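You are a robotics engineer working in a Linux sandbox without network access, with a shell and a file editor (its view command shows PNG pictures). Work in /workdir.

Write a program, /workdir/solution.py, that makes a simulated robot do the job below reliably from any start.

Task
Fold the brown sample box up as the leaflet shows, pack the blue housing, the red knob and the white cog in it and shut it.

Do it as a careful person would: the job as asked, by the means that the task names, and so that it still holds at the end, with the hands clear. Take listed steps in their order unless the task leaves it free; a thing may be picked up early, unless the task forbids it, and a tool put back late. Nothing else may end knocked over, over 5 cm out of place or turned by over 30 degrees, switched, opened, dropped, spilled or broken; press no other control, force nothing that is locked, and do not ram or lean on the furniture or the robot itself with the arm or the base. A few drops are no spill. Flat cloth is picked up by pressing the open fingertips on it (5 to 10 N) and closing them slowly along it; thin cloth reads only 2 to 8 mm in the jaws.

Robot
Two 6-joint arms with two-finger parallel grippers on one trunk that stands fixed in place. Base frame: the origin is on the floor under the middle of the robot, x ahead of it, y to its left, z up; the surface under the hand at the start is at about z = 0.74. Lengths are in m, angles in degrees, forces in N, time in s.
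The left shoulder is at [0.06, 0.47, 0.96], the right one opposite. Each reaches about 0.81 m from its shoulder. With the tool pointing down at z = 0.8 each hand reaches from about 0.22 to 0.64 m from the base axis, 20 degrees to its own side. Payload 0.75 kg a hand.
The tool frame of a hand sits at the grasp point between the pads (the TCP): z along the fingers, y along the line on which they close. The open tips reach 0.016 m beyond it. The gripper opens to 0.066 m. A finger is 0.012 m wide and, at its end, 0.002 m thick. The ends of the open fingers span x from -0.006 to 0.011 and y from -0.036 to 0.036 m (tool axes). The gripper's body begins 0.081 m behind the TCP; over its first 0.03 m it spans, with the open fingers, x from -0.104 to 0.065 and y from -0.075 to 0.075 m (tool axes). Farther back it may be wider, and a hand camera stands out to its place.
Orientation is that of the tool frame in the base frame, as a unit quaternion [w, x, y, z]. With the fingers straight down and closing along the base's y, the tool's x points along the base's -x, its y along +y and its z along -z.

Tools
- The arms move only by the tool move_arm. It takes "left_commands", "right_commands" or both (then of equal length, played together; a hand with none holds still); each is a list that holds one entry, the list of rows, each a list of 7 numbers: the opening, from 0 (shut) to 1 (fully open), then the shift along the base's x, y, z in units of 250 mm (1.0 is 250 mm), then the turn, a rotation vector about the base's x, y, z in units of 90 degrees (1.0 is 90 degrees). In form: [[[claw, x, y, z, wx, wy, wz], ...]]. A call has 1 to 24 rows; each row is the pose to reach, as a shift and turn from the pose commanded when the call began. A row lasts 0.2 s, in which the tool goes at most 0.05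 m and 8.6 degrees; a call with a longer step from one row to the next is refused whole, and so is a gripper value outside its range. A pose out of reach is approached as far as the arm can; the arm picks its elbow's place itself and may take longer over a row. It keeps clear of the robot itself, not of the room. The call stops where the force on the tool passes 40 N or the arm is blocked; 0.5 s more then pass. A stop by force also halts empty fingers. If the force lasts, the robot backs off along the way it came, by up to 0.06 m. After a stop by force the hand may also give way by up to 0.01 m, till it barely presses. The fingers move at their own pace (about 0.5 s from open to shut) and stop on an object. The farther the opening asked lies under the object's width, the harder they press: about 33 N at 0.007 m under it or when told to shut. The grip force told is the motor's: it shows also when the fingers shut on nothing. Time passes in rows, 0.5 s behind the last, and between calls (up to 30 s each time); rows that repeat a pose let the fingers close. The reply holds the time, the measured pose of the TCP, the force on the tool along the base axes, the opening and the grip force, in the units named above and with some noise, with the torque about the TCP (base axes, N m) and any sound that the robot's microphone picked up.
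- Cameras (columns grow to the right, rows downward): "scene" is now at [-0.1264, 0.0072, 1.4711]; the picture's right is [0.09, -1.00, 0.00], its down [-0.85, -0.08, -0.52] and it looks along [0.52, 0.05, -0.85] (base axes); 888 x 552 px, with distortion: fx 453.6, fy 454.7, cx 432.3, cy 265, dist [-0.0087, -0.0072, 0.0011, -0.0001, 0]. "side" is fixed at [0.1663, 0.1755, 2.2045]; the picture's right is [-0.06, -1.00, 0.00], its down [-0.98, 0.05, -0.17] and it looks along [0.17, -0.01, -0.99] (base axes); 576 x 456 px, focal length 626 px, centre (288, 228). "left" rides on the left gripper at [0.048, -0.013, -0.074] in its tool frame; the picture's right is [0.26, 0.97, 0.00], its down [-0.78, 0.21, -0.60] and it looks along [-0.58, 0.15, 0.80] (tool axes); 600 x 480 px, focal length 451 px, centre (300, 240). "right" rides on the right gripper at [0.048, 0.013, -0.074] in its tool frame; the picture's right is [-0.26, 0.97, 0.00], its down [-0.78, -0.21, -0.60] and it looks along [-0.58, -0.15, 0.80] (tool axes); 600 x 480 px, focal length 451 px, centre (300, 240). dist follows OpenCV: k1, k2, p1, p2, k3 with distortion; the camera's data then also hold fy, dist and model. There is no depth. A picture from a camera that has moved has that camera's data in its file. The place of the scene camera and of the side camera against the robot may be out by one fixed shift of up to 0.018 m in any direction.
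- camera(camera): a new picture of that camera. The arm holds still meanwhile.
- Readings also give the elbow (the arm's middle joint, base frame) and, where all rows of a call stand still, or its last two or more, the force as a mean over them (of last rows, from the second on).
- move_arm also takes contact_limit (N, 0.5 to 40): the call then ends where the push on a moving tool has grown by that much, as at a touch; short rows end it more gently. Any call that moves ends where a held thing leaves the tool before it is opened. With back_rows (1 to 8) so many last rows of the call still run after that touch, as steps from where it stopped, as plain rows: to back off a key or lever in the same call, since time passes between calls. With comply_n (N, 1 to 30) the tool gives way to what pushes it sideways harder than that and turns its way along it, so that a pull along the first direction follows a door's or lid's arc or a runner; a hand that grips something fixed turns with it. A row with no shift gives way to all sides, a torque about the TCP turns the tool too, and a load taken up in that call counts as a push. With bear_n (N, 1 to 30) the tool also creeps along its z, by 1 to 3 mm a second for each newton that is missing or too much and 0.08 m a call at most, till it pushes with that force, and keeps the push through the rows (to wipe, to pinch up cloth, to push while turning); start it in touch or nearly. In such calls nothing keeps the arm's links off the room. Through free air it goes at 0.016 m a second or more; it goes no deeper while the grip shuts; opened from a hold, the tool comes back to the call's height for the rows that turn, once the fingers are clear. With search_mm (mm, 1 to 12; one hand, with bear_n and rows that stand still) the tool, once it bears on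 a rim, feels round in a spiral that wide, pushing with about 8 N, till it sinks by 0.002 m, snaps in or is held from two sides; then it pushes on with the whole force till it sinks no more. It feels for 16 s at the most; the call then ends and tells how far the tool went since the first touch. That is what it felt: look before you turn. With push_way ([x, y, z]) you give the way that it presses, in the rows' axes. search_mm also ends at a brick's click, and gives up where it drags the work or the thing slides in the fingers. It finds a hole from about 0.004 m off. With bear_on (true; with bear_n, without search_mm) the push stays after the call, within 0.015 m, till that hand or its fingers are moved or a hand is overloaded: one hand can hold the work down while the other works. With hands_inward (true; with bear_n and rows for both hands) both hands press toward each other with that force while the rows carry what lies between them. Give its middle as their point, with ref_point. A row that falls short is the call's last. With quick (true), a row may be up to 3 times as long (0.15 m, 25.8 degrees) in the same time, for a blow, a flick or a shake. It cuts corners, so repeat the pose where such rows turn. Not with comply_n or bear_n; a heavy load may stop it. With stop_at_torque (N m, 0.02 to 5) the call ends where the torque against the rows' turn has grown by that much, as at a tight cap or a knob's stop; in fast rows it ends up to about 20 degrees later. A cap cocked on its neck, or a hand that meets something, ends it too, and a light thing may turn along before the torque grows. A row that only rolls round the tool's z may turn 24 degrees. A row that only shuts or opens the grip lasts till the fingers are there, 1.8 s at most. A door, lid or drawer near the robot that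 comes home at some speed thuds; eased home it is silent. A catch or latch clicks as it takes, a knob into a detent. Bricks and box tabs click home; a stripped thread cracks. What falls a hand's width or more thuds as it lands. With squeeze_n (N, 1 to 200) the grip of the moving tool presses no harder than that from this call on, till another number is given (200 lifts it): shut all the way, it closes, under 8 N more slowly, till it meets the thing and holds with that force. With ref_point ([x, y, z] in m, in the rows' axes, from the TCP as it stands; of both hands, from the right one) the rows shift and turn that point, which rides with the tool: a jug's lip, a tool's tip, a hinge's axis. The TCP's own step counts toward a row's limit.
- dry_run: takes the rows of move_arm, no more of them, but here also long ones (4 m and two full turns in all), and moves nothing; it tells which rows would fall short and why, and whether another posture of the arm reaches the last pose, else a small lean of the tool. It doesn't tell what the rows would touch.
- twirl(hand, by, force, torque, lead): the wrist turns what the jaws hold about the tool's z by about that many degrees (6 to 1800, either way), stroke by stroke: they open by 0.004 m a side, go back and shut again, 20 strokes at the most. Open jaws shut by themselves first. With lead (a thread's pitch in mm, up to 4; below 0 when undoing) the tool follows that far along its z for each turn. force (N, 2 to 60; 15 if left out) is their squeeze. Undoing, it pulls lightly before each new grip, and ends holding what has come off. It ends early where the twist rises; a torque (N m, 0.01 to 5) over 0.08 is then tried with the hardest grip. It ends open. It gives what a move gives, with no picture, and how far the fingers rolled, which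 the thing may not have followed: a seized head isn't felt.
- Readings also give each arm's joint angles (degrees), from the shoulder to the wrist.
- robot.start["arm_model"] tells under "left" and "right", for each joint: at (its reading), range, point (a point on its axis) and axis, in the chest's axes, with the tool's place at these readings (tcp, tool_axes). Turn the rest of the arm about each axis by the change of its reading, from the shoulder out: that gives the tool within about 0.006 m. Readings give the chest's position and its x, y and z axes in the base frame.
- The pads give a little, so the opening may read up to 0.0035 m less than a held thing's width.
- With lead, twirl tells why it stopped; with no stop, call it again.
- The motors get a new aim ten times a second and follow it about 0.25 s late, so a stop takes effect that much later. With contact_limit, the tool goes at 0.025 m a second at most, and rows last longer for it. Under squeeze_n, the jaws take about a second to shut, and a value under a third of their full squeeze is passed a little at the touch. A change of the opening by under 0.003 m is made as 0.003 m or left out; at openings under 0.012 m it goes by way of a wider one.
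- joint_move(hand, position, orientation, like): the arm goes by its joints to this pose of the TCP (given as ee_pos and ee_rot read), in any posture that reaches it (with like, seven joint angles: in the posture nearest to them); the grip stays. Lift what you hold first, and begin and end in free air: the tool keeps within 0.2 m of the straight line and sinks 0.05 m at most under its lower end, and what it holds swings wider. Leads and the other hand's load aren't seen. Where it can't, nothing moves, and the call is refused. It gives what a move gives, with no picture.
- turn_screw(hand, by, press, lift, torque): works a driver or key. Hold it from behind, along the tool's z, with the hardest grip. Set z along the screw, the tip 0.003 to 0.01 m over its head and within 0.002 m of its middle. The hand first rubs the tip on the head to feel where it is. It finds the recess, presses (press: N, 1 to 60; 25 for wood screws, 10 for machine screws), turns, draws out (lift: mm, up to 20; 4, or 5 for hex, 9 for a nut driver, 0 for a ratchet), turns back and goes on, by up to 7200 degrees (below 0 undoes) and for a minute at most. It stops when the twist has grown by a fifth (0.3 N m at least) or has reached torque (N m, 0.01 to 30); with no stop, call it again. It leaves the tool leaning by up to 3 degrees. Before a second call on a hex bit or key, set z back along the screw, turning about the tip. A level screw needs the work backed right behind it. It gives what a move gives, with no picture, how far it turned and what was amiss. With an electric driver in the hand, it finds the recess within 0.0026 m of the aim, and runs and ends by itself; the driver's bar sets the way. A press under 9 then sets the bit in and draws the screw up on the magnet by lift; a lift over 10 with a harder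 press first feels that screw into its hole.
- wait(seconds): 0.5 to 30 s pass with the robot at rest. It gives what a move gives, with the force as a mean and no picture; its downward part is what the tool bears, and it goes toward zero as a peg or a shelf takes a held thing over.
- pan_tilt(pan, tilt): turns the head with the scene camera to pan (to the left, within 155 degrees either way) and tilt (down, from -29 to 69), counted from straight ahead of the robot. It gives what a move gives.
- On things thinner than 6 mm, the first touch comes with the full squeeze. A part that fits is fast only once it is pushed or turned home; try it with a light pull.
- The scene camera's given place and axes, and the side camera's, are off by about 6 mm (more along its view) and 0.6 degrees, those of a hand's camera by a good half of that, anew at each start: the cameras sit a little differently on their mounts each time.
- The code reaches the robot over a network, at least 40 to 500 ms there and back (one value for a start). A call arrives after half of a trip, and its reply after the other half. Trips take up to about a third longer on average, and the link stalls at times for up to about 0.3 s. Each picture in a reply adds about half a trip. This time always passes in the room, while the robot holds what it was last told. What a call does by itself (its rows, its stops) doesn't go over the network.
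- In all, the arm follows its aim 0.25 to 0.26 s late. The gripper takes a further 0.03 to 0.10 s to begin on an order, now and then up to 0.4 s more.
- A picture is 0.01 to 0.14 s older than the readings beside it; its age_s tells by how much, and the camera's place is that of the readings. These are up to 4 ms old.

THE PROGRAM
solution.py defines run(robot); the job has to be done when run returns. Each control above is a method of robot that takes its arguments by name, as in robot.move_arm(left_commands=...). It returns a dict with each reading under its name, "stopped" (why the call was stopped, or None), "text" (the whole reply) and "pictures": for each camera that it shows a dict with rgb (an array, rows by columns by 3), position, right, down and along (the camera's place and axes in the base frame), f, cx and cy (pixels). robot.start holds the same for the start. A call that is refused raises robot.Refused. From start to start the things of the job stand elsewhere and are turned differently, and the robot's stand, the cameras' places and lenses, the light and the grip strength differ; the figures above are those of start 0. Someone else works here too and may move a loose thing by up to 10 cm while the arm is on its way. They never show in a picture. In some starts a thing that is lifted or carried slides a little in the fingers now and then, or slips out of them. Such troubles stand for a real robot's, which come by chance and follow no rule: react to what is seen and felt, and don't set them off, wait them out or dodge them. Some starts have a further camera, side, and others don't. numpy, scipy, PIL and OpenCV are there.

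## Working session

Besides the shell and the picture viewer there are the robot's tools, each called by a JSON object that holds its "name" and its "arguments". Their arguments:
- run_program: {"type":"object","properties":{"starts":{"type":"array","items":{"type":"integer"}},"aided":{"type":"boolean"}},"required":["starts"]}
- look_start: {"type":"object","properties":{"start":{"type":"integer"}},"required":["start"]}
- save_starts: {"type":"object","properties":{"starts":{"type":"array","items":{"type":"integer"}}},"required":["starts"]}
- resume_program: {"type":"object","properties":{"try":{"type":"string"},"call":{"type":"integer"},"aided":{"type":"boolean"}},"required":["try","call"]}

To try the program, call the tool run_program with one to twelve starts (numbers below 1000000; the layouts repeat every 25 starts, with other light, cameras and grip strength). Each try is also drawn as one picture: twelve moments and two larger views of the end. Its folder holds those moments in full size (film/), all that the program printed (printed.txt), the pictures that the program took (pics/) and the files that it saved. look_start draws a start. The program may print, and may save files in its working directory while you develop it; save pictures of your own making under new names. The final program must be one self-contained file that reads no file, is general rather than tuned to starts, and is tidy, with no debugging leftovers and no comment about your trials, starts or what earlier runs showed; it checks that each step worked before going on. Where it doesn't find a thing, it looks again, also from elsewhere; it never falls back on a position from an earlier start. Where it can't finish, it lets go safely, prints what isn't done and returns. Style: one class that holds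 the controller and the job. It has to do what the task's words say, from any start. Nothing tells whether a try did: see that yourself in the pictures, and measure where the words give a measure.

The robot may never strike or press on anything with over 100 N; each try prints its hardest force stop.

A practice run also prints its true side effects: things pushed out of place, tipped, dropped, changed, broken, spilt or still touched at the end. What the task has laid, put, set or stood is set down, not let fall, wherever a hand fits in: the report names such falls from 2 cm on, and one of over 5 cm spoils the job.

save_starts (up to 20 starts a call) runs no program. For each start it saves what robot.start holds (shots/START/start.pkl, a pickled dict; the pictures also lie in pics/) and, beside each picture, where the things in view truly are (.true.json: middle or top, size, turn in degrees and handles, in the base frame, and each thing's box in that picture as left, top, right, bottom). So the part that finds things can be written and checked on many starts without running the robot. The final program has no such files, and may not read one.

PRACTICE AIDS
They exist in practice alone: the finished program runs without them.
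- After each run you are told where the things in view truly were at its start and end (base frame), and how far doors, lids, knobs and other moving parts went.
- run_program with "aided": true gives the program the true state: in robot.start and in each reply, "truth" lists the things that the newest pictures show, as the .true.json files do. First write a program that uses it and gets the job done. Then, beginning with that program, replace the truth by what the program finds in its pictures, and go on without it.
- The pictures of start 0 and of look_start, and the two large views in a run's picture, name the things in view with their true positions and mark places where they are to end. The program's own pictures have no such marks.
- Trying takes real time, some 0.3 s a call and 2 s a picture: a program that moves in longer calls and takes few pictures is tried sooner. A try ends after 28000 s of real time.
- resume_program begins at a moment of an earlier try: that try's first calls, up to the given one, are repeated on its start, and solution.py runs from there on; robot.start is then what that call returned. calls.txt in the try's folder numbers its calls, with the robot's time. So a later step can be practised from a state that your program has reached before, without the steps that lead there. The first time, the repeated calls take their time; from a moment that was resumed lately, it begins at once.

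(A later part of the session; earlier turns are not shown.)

{"name": "run_program", "arguments": {"starts": [0,1,2,3,5,6,7,8,9,10,11,12], "aided": true}}

```text
start 0: the program ran to its end; ended at 42 s after 21 calls; force stops 0; side effects: none; picture: runs/062_start0/film.png
truly, at the start (base frame, m): brown sample box middle [0.43, 0.012, 0.741], turned 21.0 degrees; blue housing middle [0.398, 0.533, 0.75], turned 168.0 degrees; brown sample box inside top [0.429, 0.014, 0.743], turned 21.0 degrees; red knob middle [0.351, -0.314, 0.75], turned -62.0 degrees; white cog middle [0.512, -0.243, 0.75], turned -19.0 degrees; brown sample box left front ear middle [0.358, -0.13, 0.741], turned to -0.0 degrees (shut 90.0, open 0.0); brown sample box lid middle [0.354, 0.21, 0.741], turned to 0.0 degrees (shut 90.0, open 0.0); brown sample box back wall middle [0.391, 0.113, 0.741], turned to -0.0 degrees (shut 90.0, open 0.0); brown sample box left lid wing middle [0.252, 0.174, 0.741], turned to 0.0 degrees (shut 90.0, open 0.0); brown sample box left back ear middle [0.281, 0.07, 0.741], turned to 0.0 degrees (shut 90.0, open 0.0); brown sample box inner wall middle [0.49, -0.144, 0.741], turned to -0.0 degrees (shut 90.0, open 0.0); brown sample box wall top middle [0.479, -0.117, 0.741], turned to -0.0 degrees (shut 90.0, open 0.0); brown sample box front wall middle [0.469, -0.089, 0.741], turned to -0.0 degrees (shut 90.0, open 0.0); brown sample box lid flap middle [0.318, 0.301, 0.741], turned to 0.0 degrees (shut 90.0, open 0.0); brown sample box right lid wing middle [0.453, 0.251, 0.741], turned to 0.0 degrees (shut 90.0, open 0.0); brown sample box left side middle [0.319, -0.03, 0.741], turned to 0.0 degrees (shut 90.0, open 0.0)
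truly, at the end (base frame, m): brown sample box middle [0.43, 0.012, 0.741], turned 21.0 degrees; blue housing middle [0.398, 0.533, 0.75], turned 168.0 degrees; brown sample box inside top [0.429, 0.014, 0.743], turned 21.0 degrees; red knob middle [0.351, -0.314, 0.75], turned -62.0 degrees; white cog middle [0.512, -0.243, 0.75], turned -19.0 degrees; brown sample box lid flap middle [0.318, 0.301, 0.741], turned to 0.0 degrees (shut 90.0, open 0.0); brown sample box lid middle [0.354, 0.21, 0.741], turned to 0.0 degrees (shut 90.0, open 0.0); brown sample box right lid wing middle [0.453, 0.251, 0.741], turned to 0.0 degrees (shut 90.0, open 0.0); spacer tube middle [0.275, -0.707, 0.828], turned -90.0 degrees; brown sample box left lid wing middle [0.252, 0.174, 0.741], turned to 0.0 degrees (shut 90.0, open 0.0); trimmed frame middle [0.467, -0.676, 0.815], turned 179.0 degrees; brown sample box left front ear middle [0.358, -0.13, 0.741], turned to -0.0 degrees (shut 90.0, open 0.0); spacer tube middle [0.275, -0.767, 0.828], turned -90.0 degrees; trimmed frame middle [0.451, -0.744, 0.815], turned -1.0 degrees; brown sample box back wall middle [0.391, 0.113, 0.741], turned to -0.0 degrees (shut 90.0, open 0.0); peg board middle [0.275, -0.737, 0.76], turned -90.0 degrees
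truly, parts that move: brown sample box left front ear turns from 90 (shut) to 0 (open) degrees: -0 at the start, -0 to -0 on the way, -0 at the end; brown sample box lid turns from 90 (shut) to 0 (open) degrees: 0 at the start, 0 to 0 on the way, 0 at the end; brown sample box back wall turns from 90 (shut) to 0 (open) degrees: -0 at the start, -0 to -0 on the way, -0 at the end; brown sample box left lid wing turns from 90 (shut) to 0 (open) degrees: 0 at the start, 0 to 0 on the way, 0 at the end; brown sample box left back ear turns from 90 (shut) to 0 (open) degrees: 0 at the start, 0 to 0 on the way, 0 at the end; brown sample box inner wall turns from 90 (shut) to 0 (open) degrees: -0 at the start, -0 to -0 on the way, -0 at the end; brown sample box wall top turns from 90 (shut) to 0 (open) degrees: -0 at the start, -0 to -0 on the way, -0 at the end; brown sample box front wall turns from 90 (shut) to 0 (open) degrees: -0 at the start, -0 to -0 on the way, -0 at the end

start 1: the program ran to its end; ended at 49 s after 26 calls; force stops 0; side effects: none; picture: runs/062_start1/film.png
truly, at the start (base frame, m): brown sample box middle [0.462, -0.085, 0.741], turned -2.0 degrees; blue housing middle [0.407, 0.352, 0.75], turned -175.0 degrees; brown sample box inside top [0.462, -0.084, 0.743], turned -2.0 degrees; red knob middle [0.304, -0.275, 0.75], turned 104.0 degrees; white cog middle [0.641, -0.3, 0.75], turned 158.0 degrees; brown sample box left back ear middle [0.348, 0.027, 0.741], turned to 0.0 degrees (shut 90.0, open 0.0); brown sample box left lid wing middle [0.363, 0.134, 0.741], turned to 0.0 degrees (shut 90.0, open 0.0); brown sample box back wall middle [0.466, 0.023, 0.741], turned to -0.0 degrees (shut 90.0,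 open 0.0); brown sample box lid middle [0.471, 0.126, 0.741], turned to 0.0 degrees (shut 90.0, open 0.0); brown sample box left side middle [0.344, -0.08, 0.741], turned to 0.0 degrees (shut 90.0, open 0.0); brown sample box inner wall middle [0.455, -0.253, 0.741], turned to -0.0 degrees (shut 90.0, open 0.0); brown sample box wall top middle [0.456, -0.223, 0.741], turned to -0.0 degrees (shut 90.0, open 0.0); brown sample box left front ear middle [0.34, -0.188, 0.741], turned to -0.0 degrees (shut 90.0, open 0.0); brown sample box front wall middle [0.458, -0.193, 0.741], turned to -0.0 degrees (shut 90.0, open 0.0); brown sample box lid flap middle [0.475, 0.224, 0.741], turned to 0.0 degrees (shut 90.0, open 0.0); brown sample box right lid wing middle [0.578, 0.125, 0.741], turned to 0.0 degrees (shut 90.0, open 0.0)
truly, at the end (base frame, m): brown sample box middle [0.462, -0.085, 0.741], turned -2.0 degrees; blue housing middle [0.407, 0.352, 0.75], turned -175.0 degrees; brown sample box inside top [0.462, -0.084, 0.743], turned -2.0 degrees; red knob middle [0.304, -0.275, 0.75], turned 104.0 degrees; white cog middle [0.641, -0.3, 0.75], turned 158.0 degrees; brown sample box inner wall middle [0.455, -0.253, 0.741], turned to -0.0 degrees (shut 90.0, open 0.0); brown sample box left front ear middle [0.34, -0.188, 0.741], turned to -0.0 degrees (shut 90.0, open 0.0); brown sample box wall top middle [0.456, -0.223, 0.741], turned to -0.0 degrees (shut 90.0, open 0.0); brown sample box lid flap middle [0.475, 0.224, 0.741], turned to 0.0 degrees (shut 90.0, open 0.0); brown sample box front wall middle [0.458, -0.193, 0.741], turned to -0.0 degrees (shut 90.0, open 0.0); spacer tube middle [0.325, -0.757, 0.828], turned -90.0 degrees; brown sample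 box left lid wing middle [0.363, 0.134, 0.741], turned to 0.0 degrees (shut 90.0, open 0.0); brown sample box lid middle [0.471, 0.126, 0.741], turned to 0.0 degrees (shut 90.0, open 0.0); trimmed frame middle [0.517, -0.726, 0.815], turned 179.0 degrees; brown sample box left side middle [0.344, -0.08, 0.741], turned to 0.0 degrees (shut 90.0, open 0.0); spacer tube middle [0.325, -0.817, 0.828], turned -90.0 degrees
truly, parts that move: brown sample box left back ear turns from 90 (shut) to 0 (open) degrees: 0 at the start, 0 to 0 on the way, 0 at the end; brown sample box left lid wing turns from 90 (shut) to 0 (open) degrees: 0 at the start, 0 to 0 on the way, 0 at the end; brown sample box back wall turns from 90 (shut) to 0 (open) degrees: -0 at the start, -0 to -0 on the way, -0 at the end; brown sample box lid turns from 90 (shut) to 0 (open) degrees: 0 at the start, 0 to 0 on the way, 0 at the end; brown sample box left side turns from 90 (shut) to 0 (open) degrees: 0 at the start, 0 to 0 on the way, 0 at the end; brown sample box inner wall turns from 90 (shut) to 0 (open) degrees: -0 at the start, -0 to -0 on the way, -0 at the end; brown sample box wall top turns from 90 (shut) to 0 (open) degrees: -0 at the start, -0 to -0 on the way, -0 at the end; brown sample box left front ear turns from 90 (shut) to 0 (open) degrees: -0 at the start, -0 to -0 on the way, -0 at the end

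start 2: the program ran to its end; ended at 49 s after 26 calls; force stops 0; side effects: none; picture: runs/062_start2/film.png
truly, at the start (base frame, m): brown sample box middle [0.385, 0.042, 0.741], turned 155.0 degrees; blue housing middle [0.336, 0.352, 0.75], turned -116.0 degrees; brown sample box inside top [0.385, 0.041, 0.743], turned 155.0 degrees; red knob middle [0.58, -0.291, 0.75], turned 176.0 degrees; white cog middle [0.477, -0.19, 0.75], turned 164.0 degrees; brown sample box left lid wing middle [0.393, -0.198, 0.741], turned to 0.0 degrees (shut 90.0, open 0.0); brown sample box left back ear middle [0.448, -0.105, 0.741], turned to 0.0 degrees (shut 90.0, open 0.0); brown sample box lid middle [0.297, -0.15, 0.741], turned to -0.0 degrees (shut 90.0, open 0.0); brown sample box right front ear middle [0.323, 0.189, 0.741], turned to -0.0 degrees (shut 90.0, open 0.0); brown sample box front wall middle [0.431, 0.141, 0.741], turned to -0.0 degrees (shut 90.0, open 0.0); brown sample box wall top middle [0.443, 0.168, 0.741], turned to -0.0 degrees (shut 90.0, open 0.0); brown sample box back wall middle [0.34, -0.056, 0.741], turned to -0.0 degrees (shut 90.0, open 0.0); brown sample box inner wall middle [0.455, 0.194, 0.741], turned to -0.0 degrees (shut 90.0, open 0.0); brown sample box lid flap middle [0.256, -0.239, 0.741], turned to 0.0 degrees (shut 90.0, open 0.0); brown sample box right side middle [0.278, 0.092, 0.741], turned to -0.0 degrees (shut 90.0, open 0.0); brown sample box left side middle [0.493, -0.007, 0.741], turned to -0.0 degrees (shut 90.0, open 0.0)
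truly, at the end (base frame, m): brown sample box middle [0.385, 0.042, 0.741], turned 155.0 degrees; blue housing middle [0.336, 0.352, 0.75], turned -116.0 degrees; brown sample box inside top [0.385, 0.041, 0.743], turned 155.0 degrees; red knob middle [0.58, -0.291, 0.75], turned 176.0 degrees; white cog middle [0.477, -0.19, 0.75], turned 164.0 degrees; brown sample box lid flap middle [0.256, -0.239, 0.741], turned to 0.0 degrees (shut 90.0, open 0.0); brown sample box right front ear middle [0.323, 0.189, 0.741], turned to -0.0 degrees (shut 90.0, open 0.0); brown sample box left lid wing middle [0.393, -0.198, 0.741], turned to 0.0 degrees (shut 90.0, open 0.0); brown sample box inner wall middle [0.455, 0.194, 0.741], turned to -0.0 degrees (shut 90.0, open 0.0); brown sample box lid middle [0.297, -0.15, 0.741], turned to -0.0 degrees (shut 90.0, open 0.0); brown sample box wall top middle [0.443, 0.168, 0.741], turned to -0.0 degrees (shut 90.0, open 0.0); spacer tube middle [0.325, -0.757, 0.828], turned -90.0 degrees; brown sample box front wall middle [0.431, 0.141, 0.741], turned to -0.0 degrees (shut 90.0, open 0.0); brown sample box right side middle [0.278, 0.092, 0.741], turned to -0.0 degrees (shut 90.0, open 0.0); brown sample box right lid wing middle [0.198, -0.108, 0.741], turned to 0.0 degrees (shut 90.0, open 0.0); trimmed frame middle [0.517, -0.726, 0.815], turned 179.0 degrees
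truly, parts that move: brown sample box left lid wing turns from 90 (shut) to 0 (open) degrees: 0 at the start, 0 to 0 on the way, 0 at the end; brown sample box left back ear turns from 90 (shut) to 0 (open) degrees: 0 at the start, 0 to 0 on the way, 0 at the end; brown sample box lid turns from 90 (shut) to 0 (open) degrees: -0 at the start, -0 to -0 on the way, -0 at the end; brown sample box right front ear turns from 90 (shut) to 0 (open) degrees: -0 at the start, -0 to -0 on the way, -0 at the end; brown sample box front wall turns from 90 (shut) to 0 (open) degrees: -0 at the start, -0 to -0 on the way, -0 at the end; brown sample box wall top turns from 90 (shut) to 0 (open) degrees: -0 at the start, -0 to -0 on the way, -0 at the end; brown sample box back wall turns from 90 (shut) to 0 (open) degrees: -0 at the start, -0 to -0 on the way, -0 at the end; brown sample box inner wall turns from 90 (shut) to 0 (open) degrees: -0 at the start, -0 to -0 on the way, -0 at the end

start 3: the program ran to its end; ended at 46 s after 22 calls; force stops 0; side effects: none; picture: runs/062_start3/film.png
truly, at the start (base frame, m): brown sample box middle [0.305, -0.075, 0.741], turned -33.0 degrees; blue housing middle [0.459, 0.439, 0.75], turned -24.0 degrees; brown sample box inside top [0.306, -0.073, 0.743], turned -33.0 degrees; red knob middle [0.349, -0.314, 0.75], turned 30.0 degrees; white cog middle [0.429, -0.303, 0.75], turned 20.0 degrees; brown sample box back wall middle [0.364, 0.017, 0.741], turned to -0.0 degrees (shut 90.0, open 0.0); brown sample box left back ear middle [0.264, 0.08, 0.741], turned to 0.0 degrees (shut 90.0, open 0.0); brown sample box lid middle [0.419, 0.103, 0.741], turned to 0.0 degrees (shut 90.0, open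 0.0); brown sample box left lid wing middle [0.33, 0.164, 0.741], turned to 0.0 degrees (shut 90.0, open 0.0); brown sample box left side middle [0.206, -0.011, 0.741], turned to 0.0 degrees (shut 90.0, open 0.0); brown sample box lid flap middle [0.472, 0.186, 0.741], turned to 0.0 degrees (shut 90.0, open 0.0); brown sample box right front ear middle [0.347, -0.229, 0.741], turned to -0.0 degrees (shut 90.0, open 0.0); brown sample box right lid wing middle [0.511, 0.048, 0.741], turned to 0.0 degrees (shut 90.0, open 0.0); brown sample box right back ear middle [0.463, -0.048, 0.741], turned to 0.0 degrees (shut 90.0, open 0.0); brown sample box right side middle [0.405, -0.138, 0.741], turned to 0.0 degrees (shut 90.0, open 0.0); brown sample box front wall middle [0.247, -0.166, 0.741], turned to -0.0 degrees (shut 90.0, open 0.0)
truly, at the end (base frame, m): brown sample box middle [0.305, -0.075, 0.741], turned -33.0 degrees; blue housing middle [0.459, 0.439, 0.75], turned -24.0 degrees; brown sample box inside top [0.306, -0.073, 0.743], turned -33.0 degrees; red knob middle [0.349, -0.314, 0.75], turned 30.0 degrees; white cog middle [0.429, -0.303, 0.75], turned 20.0 degrees; brown sample box right front ear middle [0.347, -0.229, 0.741], turned to -0.0 degrees (shut 90.0, open 0.0); brown sample box inner wall middle [0.215, -0.216, 0.741], turned to -0.0 degrees (shut 90.0, open 0.0); brown sample box wall top middle [0.231, -0.191, 0.741], turned to -0.0 degrees (shut 90.0, open 0.0); brown sample box front wall middle [0.247, -0.166, 0.741], turned to -0.0 degrees (shut 90.0, open 0.0); brown sample box left lid wing middle [0.33, 0.164, 0.741], turned to 0.0 degrees (shut 90.0, open 0.0); brown sample box right side middle [0.405, -0.138, 0.741], turned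 to 0.0 degrees (shut 90.0, open 0.0); trimmed frame middle [0.417, -0.726, 0.815], turned 179.0 degrees; brown sample box lid flap middle [0.472, 0.186, 0.741], turned to 0.0 degrees (shut 90.0, open 0.0); spacer tube middle [0.225, -0.757, 0.828], turned -90.0 degrees; brown sample box lid middle [0.419, 0.103, 0.741], turned to 0.0 degrees (shut 90.0, open 0.0); brown sample box left back ear middle [0.264, 0.08, 0.741], turned to 0.0 degrees (shut 90.0, open 0.0)
truly, parts that move: brown sample box back wall turns from 90 (shut) to 0 (open) degrees: -0 at the start, -0 to -0 on the way, -0 at the end; brown sample box left back ear turns from 90 (shut) to 0 (open) degrees: 0 at the start, 0 to 0 on the way, 0 at the end; brown sample box lid turns from 90 (shut) to 0 (open) degrees: 0 at the start, 0 to 0 on the way, 0 at the end; brown sample box left lid wing turns from 90 (shut) to 0 (open) degrees: 0 at the start, 0 to 0 on the way, 0 at the end; brown sample box left side turns from 90 (shut) to 0 (open) degrees: 0 at the start, 0 to 0 on the way, 0 at the end; brown sample box lid flap turns from 90 (shut) to 0 (open) degrees: 0 at the start, 0 to 0 on the way, 0 at the end; brown sample box right front ear turns from 90 (shut) to 0 (open) degrees: -0 at the start, -0 to -0 on the way, -0 at the end; brown sample box right lid wing turns from 90 (shut) to 0 (open) degrees: 0 at the start, 0 to 0 on the way, 0 at the end

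start 5: the program ran to its end; ended at 55 s after 25 calls; force stops 0; side effects: none; picture: runs/062_start5/film.png
truly, at the start (base frame, m): brown sample box middle [0.345, 0.166, 0.741], turned 177.0 degrees; blue housing middle [0.365, 0.492, 0.75], turned 118.0 degrees; brown sample box inside top [0.345, 0.165, 0.743], turned 177.0 degrees; red knob middle [0.263, -0.318, 0.75], turned -59.0 degrees; white cog middle [0.483, -0.263, 0.75], turned -102.0 degrees; brown sample box front wall middle [0.35, 0.274, 0.741], turned to -0.0 degrees (shut 90.0, open 0.0); brown sample box lid middle [0.335, -0.045, 0.741], turned to 0.0 degrees (shut 90.0, open 0.0); brown sample box right lid wing middle [0.228, -0.043, 0.741], turned to 0.0 degrees (shut 90.0, open 0.0); brown sample box wall top middle [0.351, 0.304, 0.741], turned to -0.0 degrees (shut 90.0, open 0.0); brown sample box inner wall middle [0.352, 0.334, 0.741], turned to -0.0 degrees (shut 90.0, open 0.0); brown sample box left side middle [0.463, 0.161, 0.741], turned to 0.0 degrees (shut 90.0, open 0.0); brown sample box left front ear middle [0.467, 0.268, 0.741], turned to -0.0 degrees (shut 90.0, open 0.0); brown sample box back wall middle [0.34, 0.058, 0.741], turned to -0.0 degrees (shut 90.0, open 0.0); brown sample box lid flap middle [0.331, -0.143, 0.741], turned to 0.0 degrees (shut 90.0, open 0.0); brown sample box right side middle [0.227, 0.172, 0.741], turned to 0.0 degrees (shut 90.0, open 0.0); brown sample box right back ear middle [0.222, 0.064, 0.741], turned to 0.0 degrees (shut 90.0, open 0.0)
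truly, at the end (base frame, m): brown sample box middle [0.345, 0.166, 0.741], turned 177.0 degrees; blue housing middle [0.365, 0.492, 0.75], turned 118.0 degrees; brown sample box inside top [0.345, 0.165, 0.743], turned 177.0 degrees; red knob middle [0.263, -0.318, 0.75], turned -59.0 degrees; white cog middle [0.483, -0.263, 0.75], turned -102.0 degrees; brown sample box inner wall middle [0.352, 0.334, 0.741], turned to -0.0 degrees (shut 90.0, open 0.0); brown sample box wall top middle [0.351, 0.304, 0.741], turned to -0.0 degrees (shut 90.0, open 0.0); brown sample box front wall middle [0.35, 0.274, 0.741], turned to -0.0 degrees (shut 90.0, open 0.0); brown sample box right front ear middle [0.232, 0.279, 0.741], turned to -0.0 degrees (shut 90.0, open 0.0); brown sample box left front ear middle [0.467, 0.268, 0.741], turned to -0.0 degrees (shut 90.0, open 0.0); spacer tube middle [0.275, -0.707, 0.828], turned -90.0 degrees; brown sample box right side middle [0.227, 0.172, 0.741], turned to 0.0 degrees (shut 90.0, open 0.0); trimmed frame middle [0.467, -0.676, 0.815], turned 179.0 degrees; brown sample box lid flap middle [0.331, -0.143, 0.741], turned to 0.0 degrees (shut 90.0, open 0.0); brown sample box left side middle [0.463, 0.161, 0.741], turned to 0.0 degrees (shut 90.0, open 0.0); spacer tube middle [0.275, -0.767, 0.828], turned -90.0 degrees
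truly, parts that move: brown sample box front wall turns from 90 (shut) to 0 (open) degrees: -0 at the start, -0 to -0 on the way, -0 at the end; brown sample box lid turns from 90 (shut) to 0 (open) degrees: 0 at the start, 0 to 0 on the way, 0 at the end; brown sample box right lid wing turns from 90 (shut) to 0 (open) degrees: 0 at the start, 0 to 0 on the way, 0 at the end; brown sample box wall top turns from 90 (shut) to 0 (open) degrees: -0 at the start, -0 to -0 on the way, -0 at the end; brown sample box inner wall turns from 90 (shut) to 0 (open) degrees: -0 at the start, -0 to -0 on the way, -0 at the end; brown sample box left side turns from 90 (shut) to 0 (open) degrees: 0 at the start, 0 to 0 on the way, 0 at the end; brown sample box left front ear turns from 90 (shut) to 0 (open) degrees: -0 at the start, -0 to -0 on the way, -0 at the end; brown sample box back wall turns from 90 (shut) to 0 (open) degrees: -0 at the start, -0 to -0 on the way, -0 at the end

start 6: the program ran to its end; ended at 59 s after 27 calls; force stops 0; side effects: none; picture: runs/062_start6/film.png
truly, at the start (base frame, m): brown sample box middle [0.424, 0.186, 0.741], turned 116.0 degrees; blue housing middle [0.354, 0.486, 0.75], turned 93.0 degrees; brown sample box inside top [0.422, 0.185, 0.743], turned 116.0 degrees; red knob middle [0.554, -0.073, 0.75], turned -71.0 degrees; white cog middle [0.277, -0.308, 0.75], turned -139.0 degrees; brown sample box left lid wing middle [0.277, -0.004, 0.741], turned to 0.0 degrees (shut 90.0, open 0.0); brown sample box left back ear middle [0.378, 0.033, 0.741], turned to 0.0 degrees (shut 90.0, open 0.0); brown sample box left side middle [0.475, 0.08, 0.741], turned to -0.0 degrees (shut 90.0, open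 0.0); brown sample box lid middle [0.234, 0.094, 0.741], turned to -0.0 degrees (shut 90.0, open 0.0); brown sample box back wall middle [0.326, 0.139, 0.741], turned to -0.0 degrees (shut 90.0, open 0.0); brown sample box right side middle [0.372, 0.293, 0.741], turned to 0.0 degrees (shut 90.0, open 0.0); brown sample box lid flap middle [0.145, 0.051, 0.741], turned to -0.0 degrees (shut 90.0, open 0.0); brown sample box right back ear middle [0.276, 0.246, 0.741], turned to 0.0 degrees (shut 90.0, open 0.0); brown sample box right front ear middle [0.469, 0.339, 0.741], turned to -0.0 degrees (shut 90.0, open 0.0); brown sample box front wall middle [0.521, 0.233, 0.741], turned to -0.0 degrees (shut 90.0, open 0.0); brown sample box left front ear middle [0.572, 0.127, 0.741], turned to -0.0 degrees (shut 90.0, open 0.0)
truly, at the end (base frame, m): brown sample box middle [0.424, 0.186, 0.741], turned 116.0 degrees; blue housing middle [0.354, 0.486, 0.75], turned 93.0 degrees; brown sample box inside top [0.422, 0.185, 0.743], turned 116.0 degrees; red knob middle [0.554, -0.073, 0.75], turned -71.0 degrees; white cog middle [0.277, -0.308, 0.75], turned -139.0 degrees; brown sample box right side middle [0.372, 0.293, 0.741], turned to 0.0 degrees (shut 90.0, open 0.0); brown sample box right back ear middle [0.276, 0.246, 0.741], turned to 0.0 degrees (shut 90.0, open 0.0); brown sample box right front ear middle [0.469, 0.339, 0.741], turned to -0.0 degrees (shut 90.0, open 0.0); spacer tube middle [0.275, -0.707, 0.828], turned -90.0 degrees; brown sample box right lid wing middle [0.184, 0.189, 0.741], turned to 0.0 degrees (shut 90.0, open 0.0); trimmed frame middle [0.467, -0.676, 0.815], turned 179.0 degrees; brown sample box back wall middle [0.326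, 0.139, 0.741], turned to -0.0 degrees (shut 90.0, open 0.0); brown sample box front wall middle [0.521, 0.233, 0.741], turned to -0.0 degrees (shut 90.0, open 0.0); brown sample box wall top middle [0.548, 0.246, 0.741], turned to -0.0 degrees (shut 90.0, open 0.0); spacer tube middle [0.275, -0.767, 0.828], turned -90.0 degrees; trimmed frame middle [0.451, -0.744, 0.815], turned -1.0 degrees
truly, parts that move: brown sample box left lid wing turns from 90 (shut) to 0 (open) degrees: 0 at the start, 0 to 0 on the way, 0 at the end; brown sample box left back ear turns from 90 (shut) to 0 (open) degrees: 0 at the start, 0 to 0 on the way, 0 at the end; brown sample box left side turns from 90 (shut) to 0 (open) degrees: -0 at the start, -0 to -0 on the way, -0 at the end; brown sample box lid turns from 90 (shut) to 0 (open) degrees: -0 at the start, -0 to -0 on the way, -0 at the end; brown sample box back wall turns from 90 (shut) to 0 (open) degrees: -0 at the start, -0 to -0 on the way, -0 at the end; brown sample box right side turns from 90 (shut) to 0 (open) degrees: 0 at the start, 0 to 0 on the way, 0 at the end; brown sample box lid flap turns from 90 (shut) to 0 (open) degrees: -0 at the start, -0 to -0 on the way, -0 at the end; brown sample box right back ear turns from 90 (shut) to 0 (open) degrees: 0 at the start, 0 to 0 on the way, 0 at the end

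start 7: the program ran to its end; ended at 44 s after 24 calls; force stops 0; side effects: none; picture: runs/062_start7/film.png
truly, at the start (base frame, m): brown sample box middle [0.368, 0.075, 0.741], turned 16.0 degrees; blue housing middle [0.308, 0.486, 0.75], turned 42.0 degrees; brown sample box inside top [0.367, 0.077, 0.743], turned 16.0 degrees; red knob middle [0.38, -0.238, 0.75], turned -160.0 degrees; white cog middle [0.311, -0.189, 0.75], turned 61.0 degrees; brown sample box left front ear middle [0.285, -0.061, 0.741], turned to -0.0 degrees (shut 90.0, open 0.0); brown sample box inner wall middle [0.415, -0.086, 0.741], turned to -0.0 degrees (shut 90.0, open 0.0); brown sample box wall top middle [0.406, -0.058, 0.741], turned to -0.0 degrees (shut 90.0, open 0.0); brown sample box front wall middle [0.398, -0.029, 0.741], turned to -0.0 degrees (shut 90.0, open 0.0); brown sample box left side middle [0.254, 0.042, 0.741], turned to 0.0 degrees (shut 90.0, open 0.0); brown sample box back wall middle [0.337, 0.179, 0.741], turned to -0.0 degrees (shut 90.0, open 0.0); brown sample box right back ear middle [0.451, 0.211, 0.741], turned to 0.0 degrees (shut 90.0, open 0.0); brown sample box lid middle [0.308, 0.278, 0.741], turned to 0.0 degrees (shut 90.0, open 0.0); brown sample box right front ear middle [0.511, 0.005, 0.741], turned to -0.0 degrees (shut 90.0, open 0.0); brown sample box right lid wing middle [0.411, 0.311, 0.741], turned to 0.0 degrees (shut 90.0, open 0.0); brown sample box right side middle [0.481, 0.108, 0.741], turned to 0.0 degrees (shut 90.0, open 0.0)
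truly, at the end (base frame, m): brown sample box middle [0.368, 0.075, 0.741], turned 16.0 degrees; blue housing middle [0.308, 0.486, 0.75], turned 42.0 degrees; brown sample box inside top [0.367, 0.077, 0.743], turned 16.0 degrees; red knob middle [0.38, -0.238, 0.75], turned -160.0 degrees; white cog middle [0.311, -0.189, 0.75], turned 61.0 degrees; brown sample box lid flap middle [0.281, 0.372, 0.741], turned to 0.0 degrees (shut 90.0, open 0.0); brown sample box lid middle [0.308, 0.278, 0.741], turned to 0.0 degrees (shut 90.0, open 0.0); brown sample box right lid wing middle [0.411, 0.311, 0.741], turned to 0.0 degrees (shut 90.0, open 0.0); trimmed frame middle [0.417, -0.626, 0.815], turned 179.0 degrees; spacer tube middle [0.225, -0.657, 0.828], turned -90.0 degrees; brown sample box left lid wing middle [0.204, 0.251, 0.741], turned to 0.0 degrees (shut 90.0, open 0.0); trimmed frame middle [0.401, -0.694, 0.815], turned -1.0 degrees; brown sample box back wall middle [0.337, 0.179, 0.741], turned to -0.0 degrees (shut 90.0, open 0.0); brown sample box right back ear middle [0.451, 0.211, 0.741], turned to 0.0 degrees (shut 90.0, open 0.0); spacer tube middle [0.225, -0.717, 0.828], turned -90.0 degrees; peg board middle [0.225, -0.687, 0.76], turned -90.0 degrees
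truly, parts that move: brown sample box left front ear turns from 90 (shut) to 0 (open) degrees: -0 at the start, -0 to -0 on the way, -0 at the end; brown sample box inner wall turns from 90 (shut) to 0 (open) degrees: -0 at the start, -0 to -0 on the way, -0 at the end; brown sample box wall top turns from 90 (shut) to 0 (open) degrees: -0 at the start, -0 to -0 on the way, -0 at the end; brown sample box front wall turns from 90 (shut) to 0 (open) degrees: -0 at the start, -0 to -0 on the way, -0 at the end; brown sample box left side turns from 90 (shut) to 0 (open) degrees: 0 at the start, 0 to 0 on the way, 0 at the end; brown sample box back wall turns from 90 (shut) to 0 (open) degrees: -0 at the start, -0 to -0 on the way, -0 at the end; brown sample box right back ear turns from 90 (shut) to 0 (open) degrees: 0 at the start, 0 to 0 on the way, 0 at the end; brown sample box lid turns from 90 (shut) to 0 (open) degrees: 0 at the start, 0 to 0 on the way, 0 at the end

start 8: the program ran to its end; ended at 56 s after 27 calls; force stops 0; side effects: none; picture: runs/062_start8/film.png
truly, at the start (base frame, m): brown sample box middle [0.338, -0.052, 0.741], turned 21.0 degrees; blue housing middle [0.426, 0.357, 0.75], turned -70.0 degrees; brown sample box inside top [0.337, -0.051, 0.743], turned 21.0 degrees; red knob middle [0.426, -0.307, 0.75], turned -67.0 degrees; white cog middle [0.389, -0.455, 0.75], turned 59.0 degrees; brown sample box back wall middle [0.298, 0.048, 0.741], turned to -0.0 degrees (shut 90.0, open 0.0); brown sample box inner wall middle [0.399, -0.209, 0.741], turned to -0.0 degrees (shut 90.0, open 0.0); brown sample box wall top middle [0.388, -0.181, 0.741], turned to -0.0 degrees (shut 90.0, open 0.0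); brown sample box right back ear middle [0.409, 0.091, 0.741], turned to 0.0 degrees (shut 90.0, open 0.0); brown sample box front wall middle [0.377, -0.153, 0.741], turned to -0.0 degrees (shut 90.0, open 0.0); brown sample box left front ear middle [0.267, -0.196, 0.741], turned to -0.0 degrees (shut 90.0, open 0.0); brown sample box lid middle [0.261, 0.144, 0.741], turned to -0.0 degrees (shut 90.0, open 0.0); brown sample box right lid wing middle [0.36, 0.187, 0.741], turned to 0.0 degrees (shut 90.0, open 0.0); brown sample box right side middle [0.448, -0.01, 0.741], turned to -0.0 degrees (shut 90.0, open 0.0); brown sample box left back ear middle [0.189, 0.005, 0.741], turned to 0.0 degrees (shut 90.0, open 0.0); brown sample box left side middle [0.228, -0.095, 0.741], turned to 0.0 degrees (shut 90.0, open 0.0)
truly, at the end (base frame, m): brown sample box middle [0.338, -0.052, 0.741], turned 21.0 degrees; blue housing middle [0.426, 0.357, 0.75], turned -70.0 degrees; brown sample box inside top [0.337, -0.051, 0.743], turned 21.0 degrees; red knob middle [0.426, -0.307, 0.75], turned -67.0 degrees; white cog middle [0.389, -0.455, 0.75], turned 59.0 degrees; brown sample box lid flap middle [0.225, 0.236, 0.741], turned to 0.0 degrees (shut 90.0, open 0.0); brown sample box left front ear middle [0.267, -0.196, 0.741], turned to -0.0 degrees (shut 90.0, open 0.0); brown sample box inner wall middle [0.399, -0.209, 0.741], turned to -0.0 degrees (shut 90.0, open 0.0); brown sample box right lid wing middle [0.36, 0.187, 0.741], turned to 0.0 degrees (shut 90.0, open 0.0); brown sample box wall top middle [0.388, -0.181, 0.741], turned to -0.0 degrees (shut 90.0, open 0.0); brown sample box front wall middle [0.377, -0.153, 0.741], turned to -0.0 degrees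 (shut 90.0, open 0.0); brown sample box lid middle [0.261, 0.144, 0.741], turned to -0.0 degrees (shut 90.0, open 0.0); spacer tube middle [0.275, -0.757, 0.828], turned -90.0 degrees; trimmed frame middle [0.467, -0.726, 0.815], turned 179.0 degrees; brown sample box left side middle [0.228, -0.095, 0.741], turned to 0.0 degrees (shut 90.0, open 0.0); brown sample box right back ear middle [0.409, 0.091, 0.741], turned to 0.0 degrees (shut 90.0, open 0.0)
truly, parts that move: brown sample box back wall turns from 90 (shut) to 0 (open) degrees: -0 at the start, -0 to -0 on the way, -0 at the end; brown sample box inner wall turns from 90 (shut) to 0 (open) degrees: -0 at the start, -0 to -0 on the way, -0 at the end; brown sample box wall top turns from 90 (shut) to 0 (open) degrees: -0 at the start, -0 to -0 on the way, -0 at the end; brown sample box right back ear turns from 90 (shut) to 0 (open) degrees: 0 at the start, 0 to 0 on the way, 0 at the end; brown sample box front wall turns from 90 (shut) to 0 (open) degrees: -0 at the start, -0 to -0 on the way, -0 at the end; brown sample box left front ear turns from 90 (shut) to 0 (open) degrees: -0 at the start, -0 to -0 on the way, -0 at the end; brown sample box lid turns from 90 (shut) to 0 (open) degrees: -0 at the start, -0 to -0 on the way, -0 at the end; brown sample box right lid wing turns from 90 (shut) to 0 (open) degrees: 0 at the start, 0 to 0 on the way, 0 at the end

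start 9: the program ran to its end; ended at 50 s after 25 calls; force stops 0; side effects: none; picture: runs/062_start9/film.png
truly, at the start (base frame, m): brown sample box middle [0.373, 0.096, 0.741], turned -142.0 degrees; blue housing middle [0.401, 0.381, 0.75], turned 63.0 degrees; brown sample box inside top [0.375, 0.095, 0.743], turned -142.0 degrees; red knob middle [0.489, -0.357, 0.75], turned 177.0 degrees; white cog middle [0.522, -0.27, 0.75], turned -78.0 degrees; brown sample box right lid wing middle [0.419, -0.139, 0.741], turned to 0.0 degrees (shut 90.0, open 0.0); brown sample box right back ear middle [0.346, -0.061, 0.741], turned to 0.0 degrees (shut 90.0, open 0.0); brown sample box lid middle [0.502, -0.071, 0.741], turned to 0.0 degrees (shut 90.0, open 0.0); brown sample box front wall middle [0.307, 0.182, 0.741], turned to -0.0 degrees (shut 90.0, open 0.0); brown sample box lid flap middle [0.562, -0.149, 0.741], turned to 0.0 degrees (shut 90.0, open 0.0); brown sample box wall top middle [0.289, 0.206, 0.741], turned to -0.0 degrees (shut 90.0, open 0.0); brown sample box back wall middle [0.44, 0.011, 0.741], turned to -0.0 degrees (shut 90.0, open 0.0); brown sample box inner wall middle [0.271, 0.229, 0.741], turned to -0.0 degrees (shut 90.0, open 0.0); brown sample box right front ear middle [0.214, 0.11, 0.741], turned to -0.0 degrees (shut 90.0, open 0.0); brown sample box right side middle [0.28, 0.024, 0.741], turned to 0.0 degrees (shut 90.0, open 0.0); brown sample box left front ear middle [0.401, 0.254, 0.741], turned to -0.0 degrees (shut 90.0, open 0.0)
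truly, at the end (base frame, m): brown sample box middle [0.373, 0.096, 0.741], turned -142.0 degrees; blue housing middle [0.401, 0.381, 0.75], turned 63.0 degrees; brown sample box inside top [0.375, 0.095, 0.743], turned -142.0 degrees; red knob middle [0.489, -0.357, 0.75], turned 177.0 degrees; white cog middle [0.522, -0.27, 0.75], turned -78.0 degrees; brown sample box inner wall middle [0.271, 0.229, 0.741], turned to -0.0 degrees (shut 90.0, open 0.0); brown sample box left front ear middle [0.401, 0.254, 0.741], turned to -0.0 degrees (shut 90.0, open 0.0); brown sample box wall top middle [0.289, 0.206, 0.741], turned to -0.0 degrees (shut 90.0, open 0.0); spacer tube middle [0.275, -0.707, 0.828], turned -90.0 degrees; brown sample box front wall middle [0.307, 0.182, 0.741], turned to -0.0 degrees (shut 90.0, open 0.0); trimmed frame middle [0.467, -0.676, 0.815], turned 179.0 degrees; brown sample box left side middle [0.467, 0.168, 0.741], turned to 0.0 degrees (shut 90.0, open 0.0); brown sample box right lid wing middle [0.419, -0.139, 0.741], turned to 0.0 degrees (shut 90.0, open 0.0); spacer tube middle [0.275, -0.767, 0.828], turned -90.0 degrees; peg board middle [0.275, -0.737, 0.76], turned -90.0 degrees; trimmed frame middle [0.451, -0.744, 0.815], turned -1.0 degrees
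truly, parts that move: brown sample box right lid wing turns from 90 (shut) to 0 (open) degrees: 0 at the start, 0 to 0 on the way, 0 at the end; brown sample box right back ear turns from 90 (shut) to 0 (open) degrees: 0 at the start, 0 to 0 on the way, 0 at the end; brown sample box lid turns from 90 (shut) to 0 (open) degrees: 0 at the start, 0 to 0 on the way, 0 at the end; brown sample box front wall turns from 90 (shut) to 0 (open) degrees: -0 at the start, -0 to -0 on the way, -0 at the end; brown sample box lid flap turns from 90 (shut) to 0 (open) degrees: 0 at the start, 0 to 0 on the way, 0 at the end; brown sample box wall top turns from 90 (shut) to 0 (open) degrees: -0 at the start, -0 to -0 on the way, -0 at the end; brown sample box back wall turns from 90 (shut) to 0 (open) degrees: -0 at the start, -0 to -0 on the way, -0 at the end; brown sample box inner wall turns from 90 (shut) to 0 (open) degrees: -0 at the start, -0 to -0 on the way, -0 at the end

start 10: the program ran to its end; ended at 52 s after 27 calls; force stops 0; side effects: none; picture: runs/062_start10/film.png
truly, at the start (base frame, m): brown sample box middle [0.411, -0.118, 0.741], turned 8.0 degrees; blue housing middle [0.333, 0.333, 0.75], turned 149.0 degrees; brown sample box inside top [0.411, -0.116, 0.743], turned 8.0 degrees; red knob middle [0.674, -0.167, 0.75], turned -162.0 degrees; white cog middle [0.307, -0.315, 0.75], turned -13.0 degrees; brown sample box lid middle [0.38, 0.091, 0.741], turned to 0.0 degrees (shut 90.0, open 0.0); brown sample box left lid wing middle [0.273, 0.078, 0.741], turned to 0.0 degrees (shut 90.0, open 0.0); brown sample box back wall middle [0.395, -0.011, 0.741], turned to -0.0 degrees (shut 90.0, open 0.0); brown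 sample box left back ear middle [0.278, -0.029, 0.741], turned to 0.0 degrees (shut 90.0, open 0.0); brown sample box lid flap middle [0.365, 0.188, 0.741], turned to 0.0 degrees (shut 90.0, open 0.0); brown sample box right lid wing middle [0.486, 0.11, 0.741], turned to 0.0 degrees (shut 90.0, open 0.0); brown sample box left front ear middle [0.31, -0.242, 0.741], turned to -0.0 degrees (shut 90.0, open 0.0); brown sample box front wall middle [0.427, -0.225, 0.741], turned to -0.0 degrees (shut 90.0, open 0.0); brown sample box wall top middle [0.431, -0.255, 0.741], turned to -0.0 degrees (shut 90.0, open 0.0); brown sample box right back ear middle [0.512, 0.006, 0.741], turned to 0.0 degrees (shut 90.0, open 0.0); brown sample box left side middle [0.294, -0.135, 0.741], turned to 0.0 degrees (shut 90.0, open 0.0)
truly, at the end (base frame, m): brown sample box middle [0.411, -0.118, 0.741], turned 8.0 degrees; blue housing middle [0.333, 0.333, 0.75], turned 149.0 degrees; brown sample box inside top [0.411, -0.116, 0.743], turned 8.0 degrees; red knob middle [0.674, -0.167, 0.75], turned -162.0 degrees; white cog middle [0.307, -0.315, 0.75], turned -13.0 degrees; brown sample box left front ear middle [0.31, -0.242, 0.741], turned to -0.0 degrees (shut 90.0, open 0.0); brown sample box inner wall middle [0.436, -0.284, 0.741], turned to -0.0 degrees (shut 90.0, open 0.0); brown sample box wall top middle [0.431, -0.255, 0.741], turned to -0.0 degrees (shut 90.0, open 0.0); brown sample box front wall middle [0.427, -0.225, 0.741], turned to -0.0 degrees (shut 90.0, open 0.0); brown sample box lid flap middle [0.365, 0.188, 0.741], turned to 0.0 degrees (shut 90.0, open 0.0); brown sample box left side middle [0.294, -0.135, 0.741], turned to 0.0 degrees (shut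 90.0, open 0.0); spacer tube middle [0.325, -0.757, 0.828], turned -90.0 degrees; brown sample box right front ear middle [0.543, -0.207, 0.741], turned to -0.0 degrees (shut 90.0, open 0.0); brown sample box lid middle [0.38, 0.091, 0.741], turned to 0.0 degrees (shut 90.0, open 0.0); brown sample box left lid wing middle [0.273, 0.078, 0.741], turned to 0.0 degrees (shut 90.0, open 0.0); trimmed frame middle [0.517, -0.726, 0.815], turned 179.0 degrees
truly, parts that move: brown sample box lid turns from 90 (shut) to 0 (open) degrees: 0 at the start, 0 to 0 on the way, 0 at the end; brown sample box left lid wing turns from 90 (shut) to 0 (open) degrees: 0 at the start, 0 to 0 on the way, 0 at the end; brown sample box back wall turns from 90 (shut) to 0 (open) degrees: -0 at the start, -0 to -0 on the way, -0 at the end; brown sample box left back ear turns from 90 (shut) to 0 (open) degrees: 0 at the start, 0 to 0 on the way, 0 at the end; brown sample box lid flap turns from 90 (shut) to 0 (open) degrees: 0 at the start, 0 to 0 on the way, 0 at the end; brown sample box right lid wing turns from 90 (shut) to 0 (open) degrees: 0 at the start, 0 to 0 on the way, 0 at the end; brown sample box left front ear turns from 90 (shut) to 0 (open) degrees: -0 at the start, -0 to -0 on the way, -0 at the end; brown sample box front wall turns from 90 (shut) to 0 (open) degrees: -0 at the start, -0 to -0 on the way, -0 at the end

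start 11: the program ran to its end; ended at 44 s after 22 calls; force stops 0; side effects: none; picture: runs/062_start11/film.png
truly, at the start (base frame, m): brown sample box middle [0.296, -0.03, 0.741], turned 18.0 degrees; blue housing middle [0.375, 0.385, 0.75], turned -102.0 degrees; brown sample box inside top [0.295, -0.029, 0.743], turned 18.0 degrees; red knob middle [0.572, -0.184, 0.75], turned -133.0 degrees; white cog middle [0.318, -0.401, 0.75], turned -139.0 degrees; brown sample box right back ear middle [0.376, 0.108, 0.741], turned to 0.0 degrees (shut 90.0, open 0.0); brown sample box right side middle [0.408, 0.006, 0.741], turned to -0.0 degrees (shut 90.0, open 0.0); brown sample box back wall middle [0.263, 0.073, 0.741], turned to -0.0 degrees (shut 90.0, open 0.0); brown sample box inner wall middle [0.347, -0.19, 0.741], turned to -0.0 degrees (shut 90.0, open 0.0); brown sample box wall top middle [0.338, -0.162, 0.741], turned to -0.0 degrees (shut 90.0, open 0.0); brown sample box right lid wing middle [0.333, 0.207, 0.741], turned to 0.0 degrees (shut 90.0, open 0.0); brown sample box front wall middle [0.329, -0.133, 0.741], turned to -0.0 degrees (shut 90.0, open 0.0); brown sample box lid middle [0.232, 0.171, 0.741], turned to -0.0 degrees (shut 90.0, open 0.0); brown sample box right front ear middle [0.441, -0.097, 0.741], turned to -0.0 degrees (shut 90.0, open 0.0); brown sample box left front ear middle [0.216, -0.168, 0.741], turned to -0.0 degrees (shut 90.0, open 0.0); brown sample box left side middle [0.183, -0.066, 0.741], turned to 0.0 degrees (shut 90.0, open 0.0)
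truly, at the end (base frame, m): brown sample box middle [0.296, -0.03, 0.741], turned 18.0 degrees; blue housing middle [0.375, 0.385, 0.75], turned -102.0 degrees; brown sample box inside top [0.295, -0.029, 0.743], turned 18.0 degrees; red knob middle [0.572, -0.184, 0.75], turned -133.0 degrees; white cog middle [0.318, -0.401, 0.75], turned -139.0 degrees; brown sample box lid flap middle [0.202, 0.265, 0.741], turned to 0.0 degrees (shut 90.0, open 0.0); brown sample box right lid wing middle [0.333, 0.207, 0.741], turned to 0.0 degrees (shut 90.0, open 0.0); brown sample box inner wall middle [0.347, -0.19, 0.741], turned to -0.0 degrees (shut 90.0, open 0.0); brown sample box lid middle [0.232, 0.171, 0.741], turned to -0.0 degrees (shut 90.0, open 0.0); brown sample box wall top middle [0.338, -0.162, 0.741], turned to -0.0 degrees (shut 90.0, open 0.0); brown sample box left front ear middle [0.216, -0.168, 0.741], turned to -0.0 degrees (shut 90.0, open 0.0); brown sample box front wall middle [0.329, -0.133, 0.741], turned to -0.0 degrees (shut 90.0, open 0.0); trimmed frame middle [0.417, -0.726, 0.815], turned 179.0 degrees; spacer tube middle [0.225, -0.757, 0.828], turned -90.0 degrees; brown sample box right back ear middle [0.376, 0.108, 0.741], turned to 0.0 degrees (shut 90.0, open 0.0); brown sample box back wall middle [0.263, 0.073, 0.741], turned to -0.0 degrees (shut 90.0, open 0.0)
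truly, parts that move: brown sample box right back ear turns from 90 (shut) to 0 (open) degrees: 0 at the start, 0 to 0 on the way, 0 at the end; brown sample box right side turns from 90 (shut) to 0 (open) degrees: -0 at the start, -0 to -0 on the way, -0 at the end; brown sample box back wall turns from 90 (shut) to 0 (open) degrees: -0 at the start, -0 to -0 on the way, -0 at the end; brown sample box inner wall turns from 90 (shut) to 0 (open) degrees: -0 at the start, -0 to -0 on the way, -0 at the end; brown sample box wall top turns from 90 (shut) to 0 (open) degrees: -0 at the start, -0 to -0 on the way, -0 at the end; brown sample box right lid wing turns from 90 (shut) to 0 (open) degrees: 0 at the start, 0 to 0 on the way, 0 at the end; brown sample box front wall turns from 90 (shut) to 0 (open) degrees: -0 at the start, -0 to -0 on the way, -0 at the end; brown sample box lid turns from 90 (shut) to 0 (open) degrees: -0 at the start, -0 to -0 on the way, -0 at the end

start 12: the program ran to its end; ended at 49 s after 26 calls; force stops 0; side effects: none; picture: runs/062_start12/film.png
truly, at the start (base frame, m): brown sample box middle [0.396, 0.036, 0.741], turned -33.0 degrees; blue housing middle [0.377, 0.429, 0.75], turned 124.0 degrees; brown sample box inside top [0.397, 0.037, 0.743], turned -33.0 degrees; red knob middle [0.503, -0.283, 0.75], turned 7.0 degrees; white cog middle [0.398, -0.23, 0.75], turned -133.0 degrees; brown sample box inner wall middle [0.305, -0.105, 0.741], turned to -0.0 degrees (shut 90.0, open 0.0); brown sample box wall top middle [0.321, -0.08, 0.741], turned to -0.0 degrees (shut 90.0, open 0.0); brown sample box front wall middle [0.337, -0.055, 0.741], turned to -0.0 degrees (shut 90.0,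 open 0.0); brown sample box right front ear middle [0.437, -0.119, 0.741], turned to -0.0 degrees (shut 90.0, open 0.0); brown sample box left side middle [0.297, 0.1, 0.741], turned to -0.0 degrees (shut 90.0, open 0.0); brown sample box left front ear middle [0.239, 0.01, 0.741], turned to -0.0 degrees (shut 90.0, open 0.0); brown sample box right side middle [0.495, -0.029, 0.741], turned to 0.0 degrees (shut 90.0, open 0.0); brown sample box left back ear middle [0.356, 0.19, 0.741], turned to 0.0 degrees (shut 90.0, open 0.0); brown sample box back wall middle [0.455, 0.126, 0.741], turned to -0.0 degrees (shut 90.0, open 0.0); brown sample box left lid wing middle [0.423, 0.274, 0.741], turned to 0.0 degrees (shut 90.0, open 0.0); brown sample box right back ear middle [0.554, 0.062, 0.741], turned to 0.0 degrees (shut 90.0, open 0.0)
truly, at the end (base frame, m): brown sample box middle [0.396, 0.036, 0.741], turned -33.0 degrees; blue housing middle [0.377, 0.429, 0.75], turned 124.0 degrees; brown sample box inside top [0.397, 0.037, 0.743], turned -33.0 degrees; red knob middle [0.503, -0.283, 0.75], turned 7.0 degrees; white cog middle [0.398, -0.23, 0.75], turned -133.0 degrees; brown sample box left lid wing middle [0.423, 0.274, 0.741], turned to 0.0 degrees (shut 90.0, open 0.0); spacer tube middle [0.325, -0.707, 0.828], turned -90.0 degrees; brown sample box left back ear middle [0.356, 0.19, 0.741], turned to 0.0 degrees (shut 90.0, open 0.0); brown sample box lid flap middle [0.565, 0.295, 0.741], turned to 0.0 degrees (shut 90.0, open 0.0); trimmed frame middle [0.517, -0.676, 0.815], turned 179.0 degrees; brown sample box lid middle [0.511, 0.213, 0.741], turned to 0.0 degrees (shut 90.0, open 0.0); brown sample box inner wall middle [0.305, -0.105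, 0.741], turned to -0.0 degrees (shut 90.0, open 0.0); spacer tube middle [0.325, -0.767, 0.828], turned -90.0 degrees; brown sample box right front ear middle [0.437, -0.119, 0.741], turned to -0.0 degrees (shut 90.0, open 0.0); peg board middle [0.325, -0.737, 0.76], turned -90.0 degrees; brown sample box left side middle [0.297, 0.1, 0.741], turned to -0.0 degrees (shut 90.0, open 0.0)
truly, parts that move: brown sample box inner wall turns from 90 (shut) to 0 (open) degrees: -0 at the start, -0 to -0 on the way, -0 at the end; brown sample box wall top turns from 90 (shut) to 0 (open) degrees: -0 at the start, -0 to -0 on the way, -0 at the end; brown sample box front wall turns from 90 (shut) to 0 (open) degrees: -0 at the start, -0 to -0 on the way, -0 at the end; brown sample box right front ear turns from 90 (shut) to 0 (open) degrees: -0 at the start, -0 to -0 on the way, -0 at the end; brown sample box left side turns from 90 (shut) to 0 (open) degrees: -0 at the start, -0 to -0 on the way, -0 at the end; brown sample box left front ear turns from 90 (shut) to 0 (open) degrees: -0 at the start, -0 to -0 on the way, -0 at the end; brown sample box right side turns from 90 (shut) to 0 (open) degrees: 0 at the start, 0 to 0 on the way, 0 at the end; brown sample box left back ear turns from 90 (shut) to 0 (open) degrees: 0 at the start, 0 to 0 on the way, 0 at the end
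```

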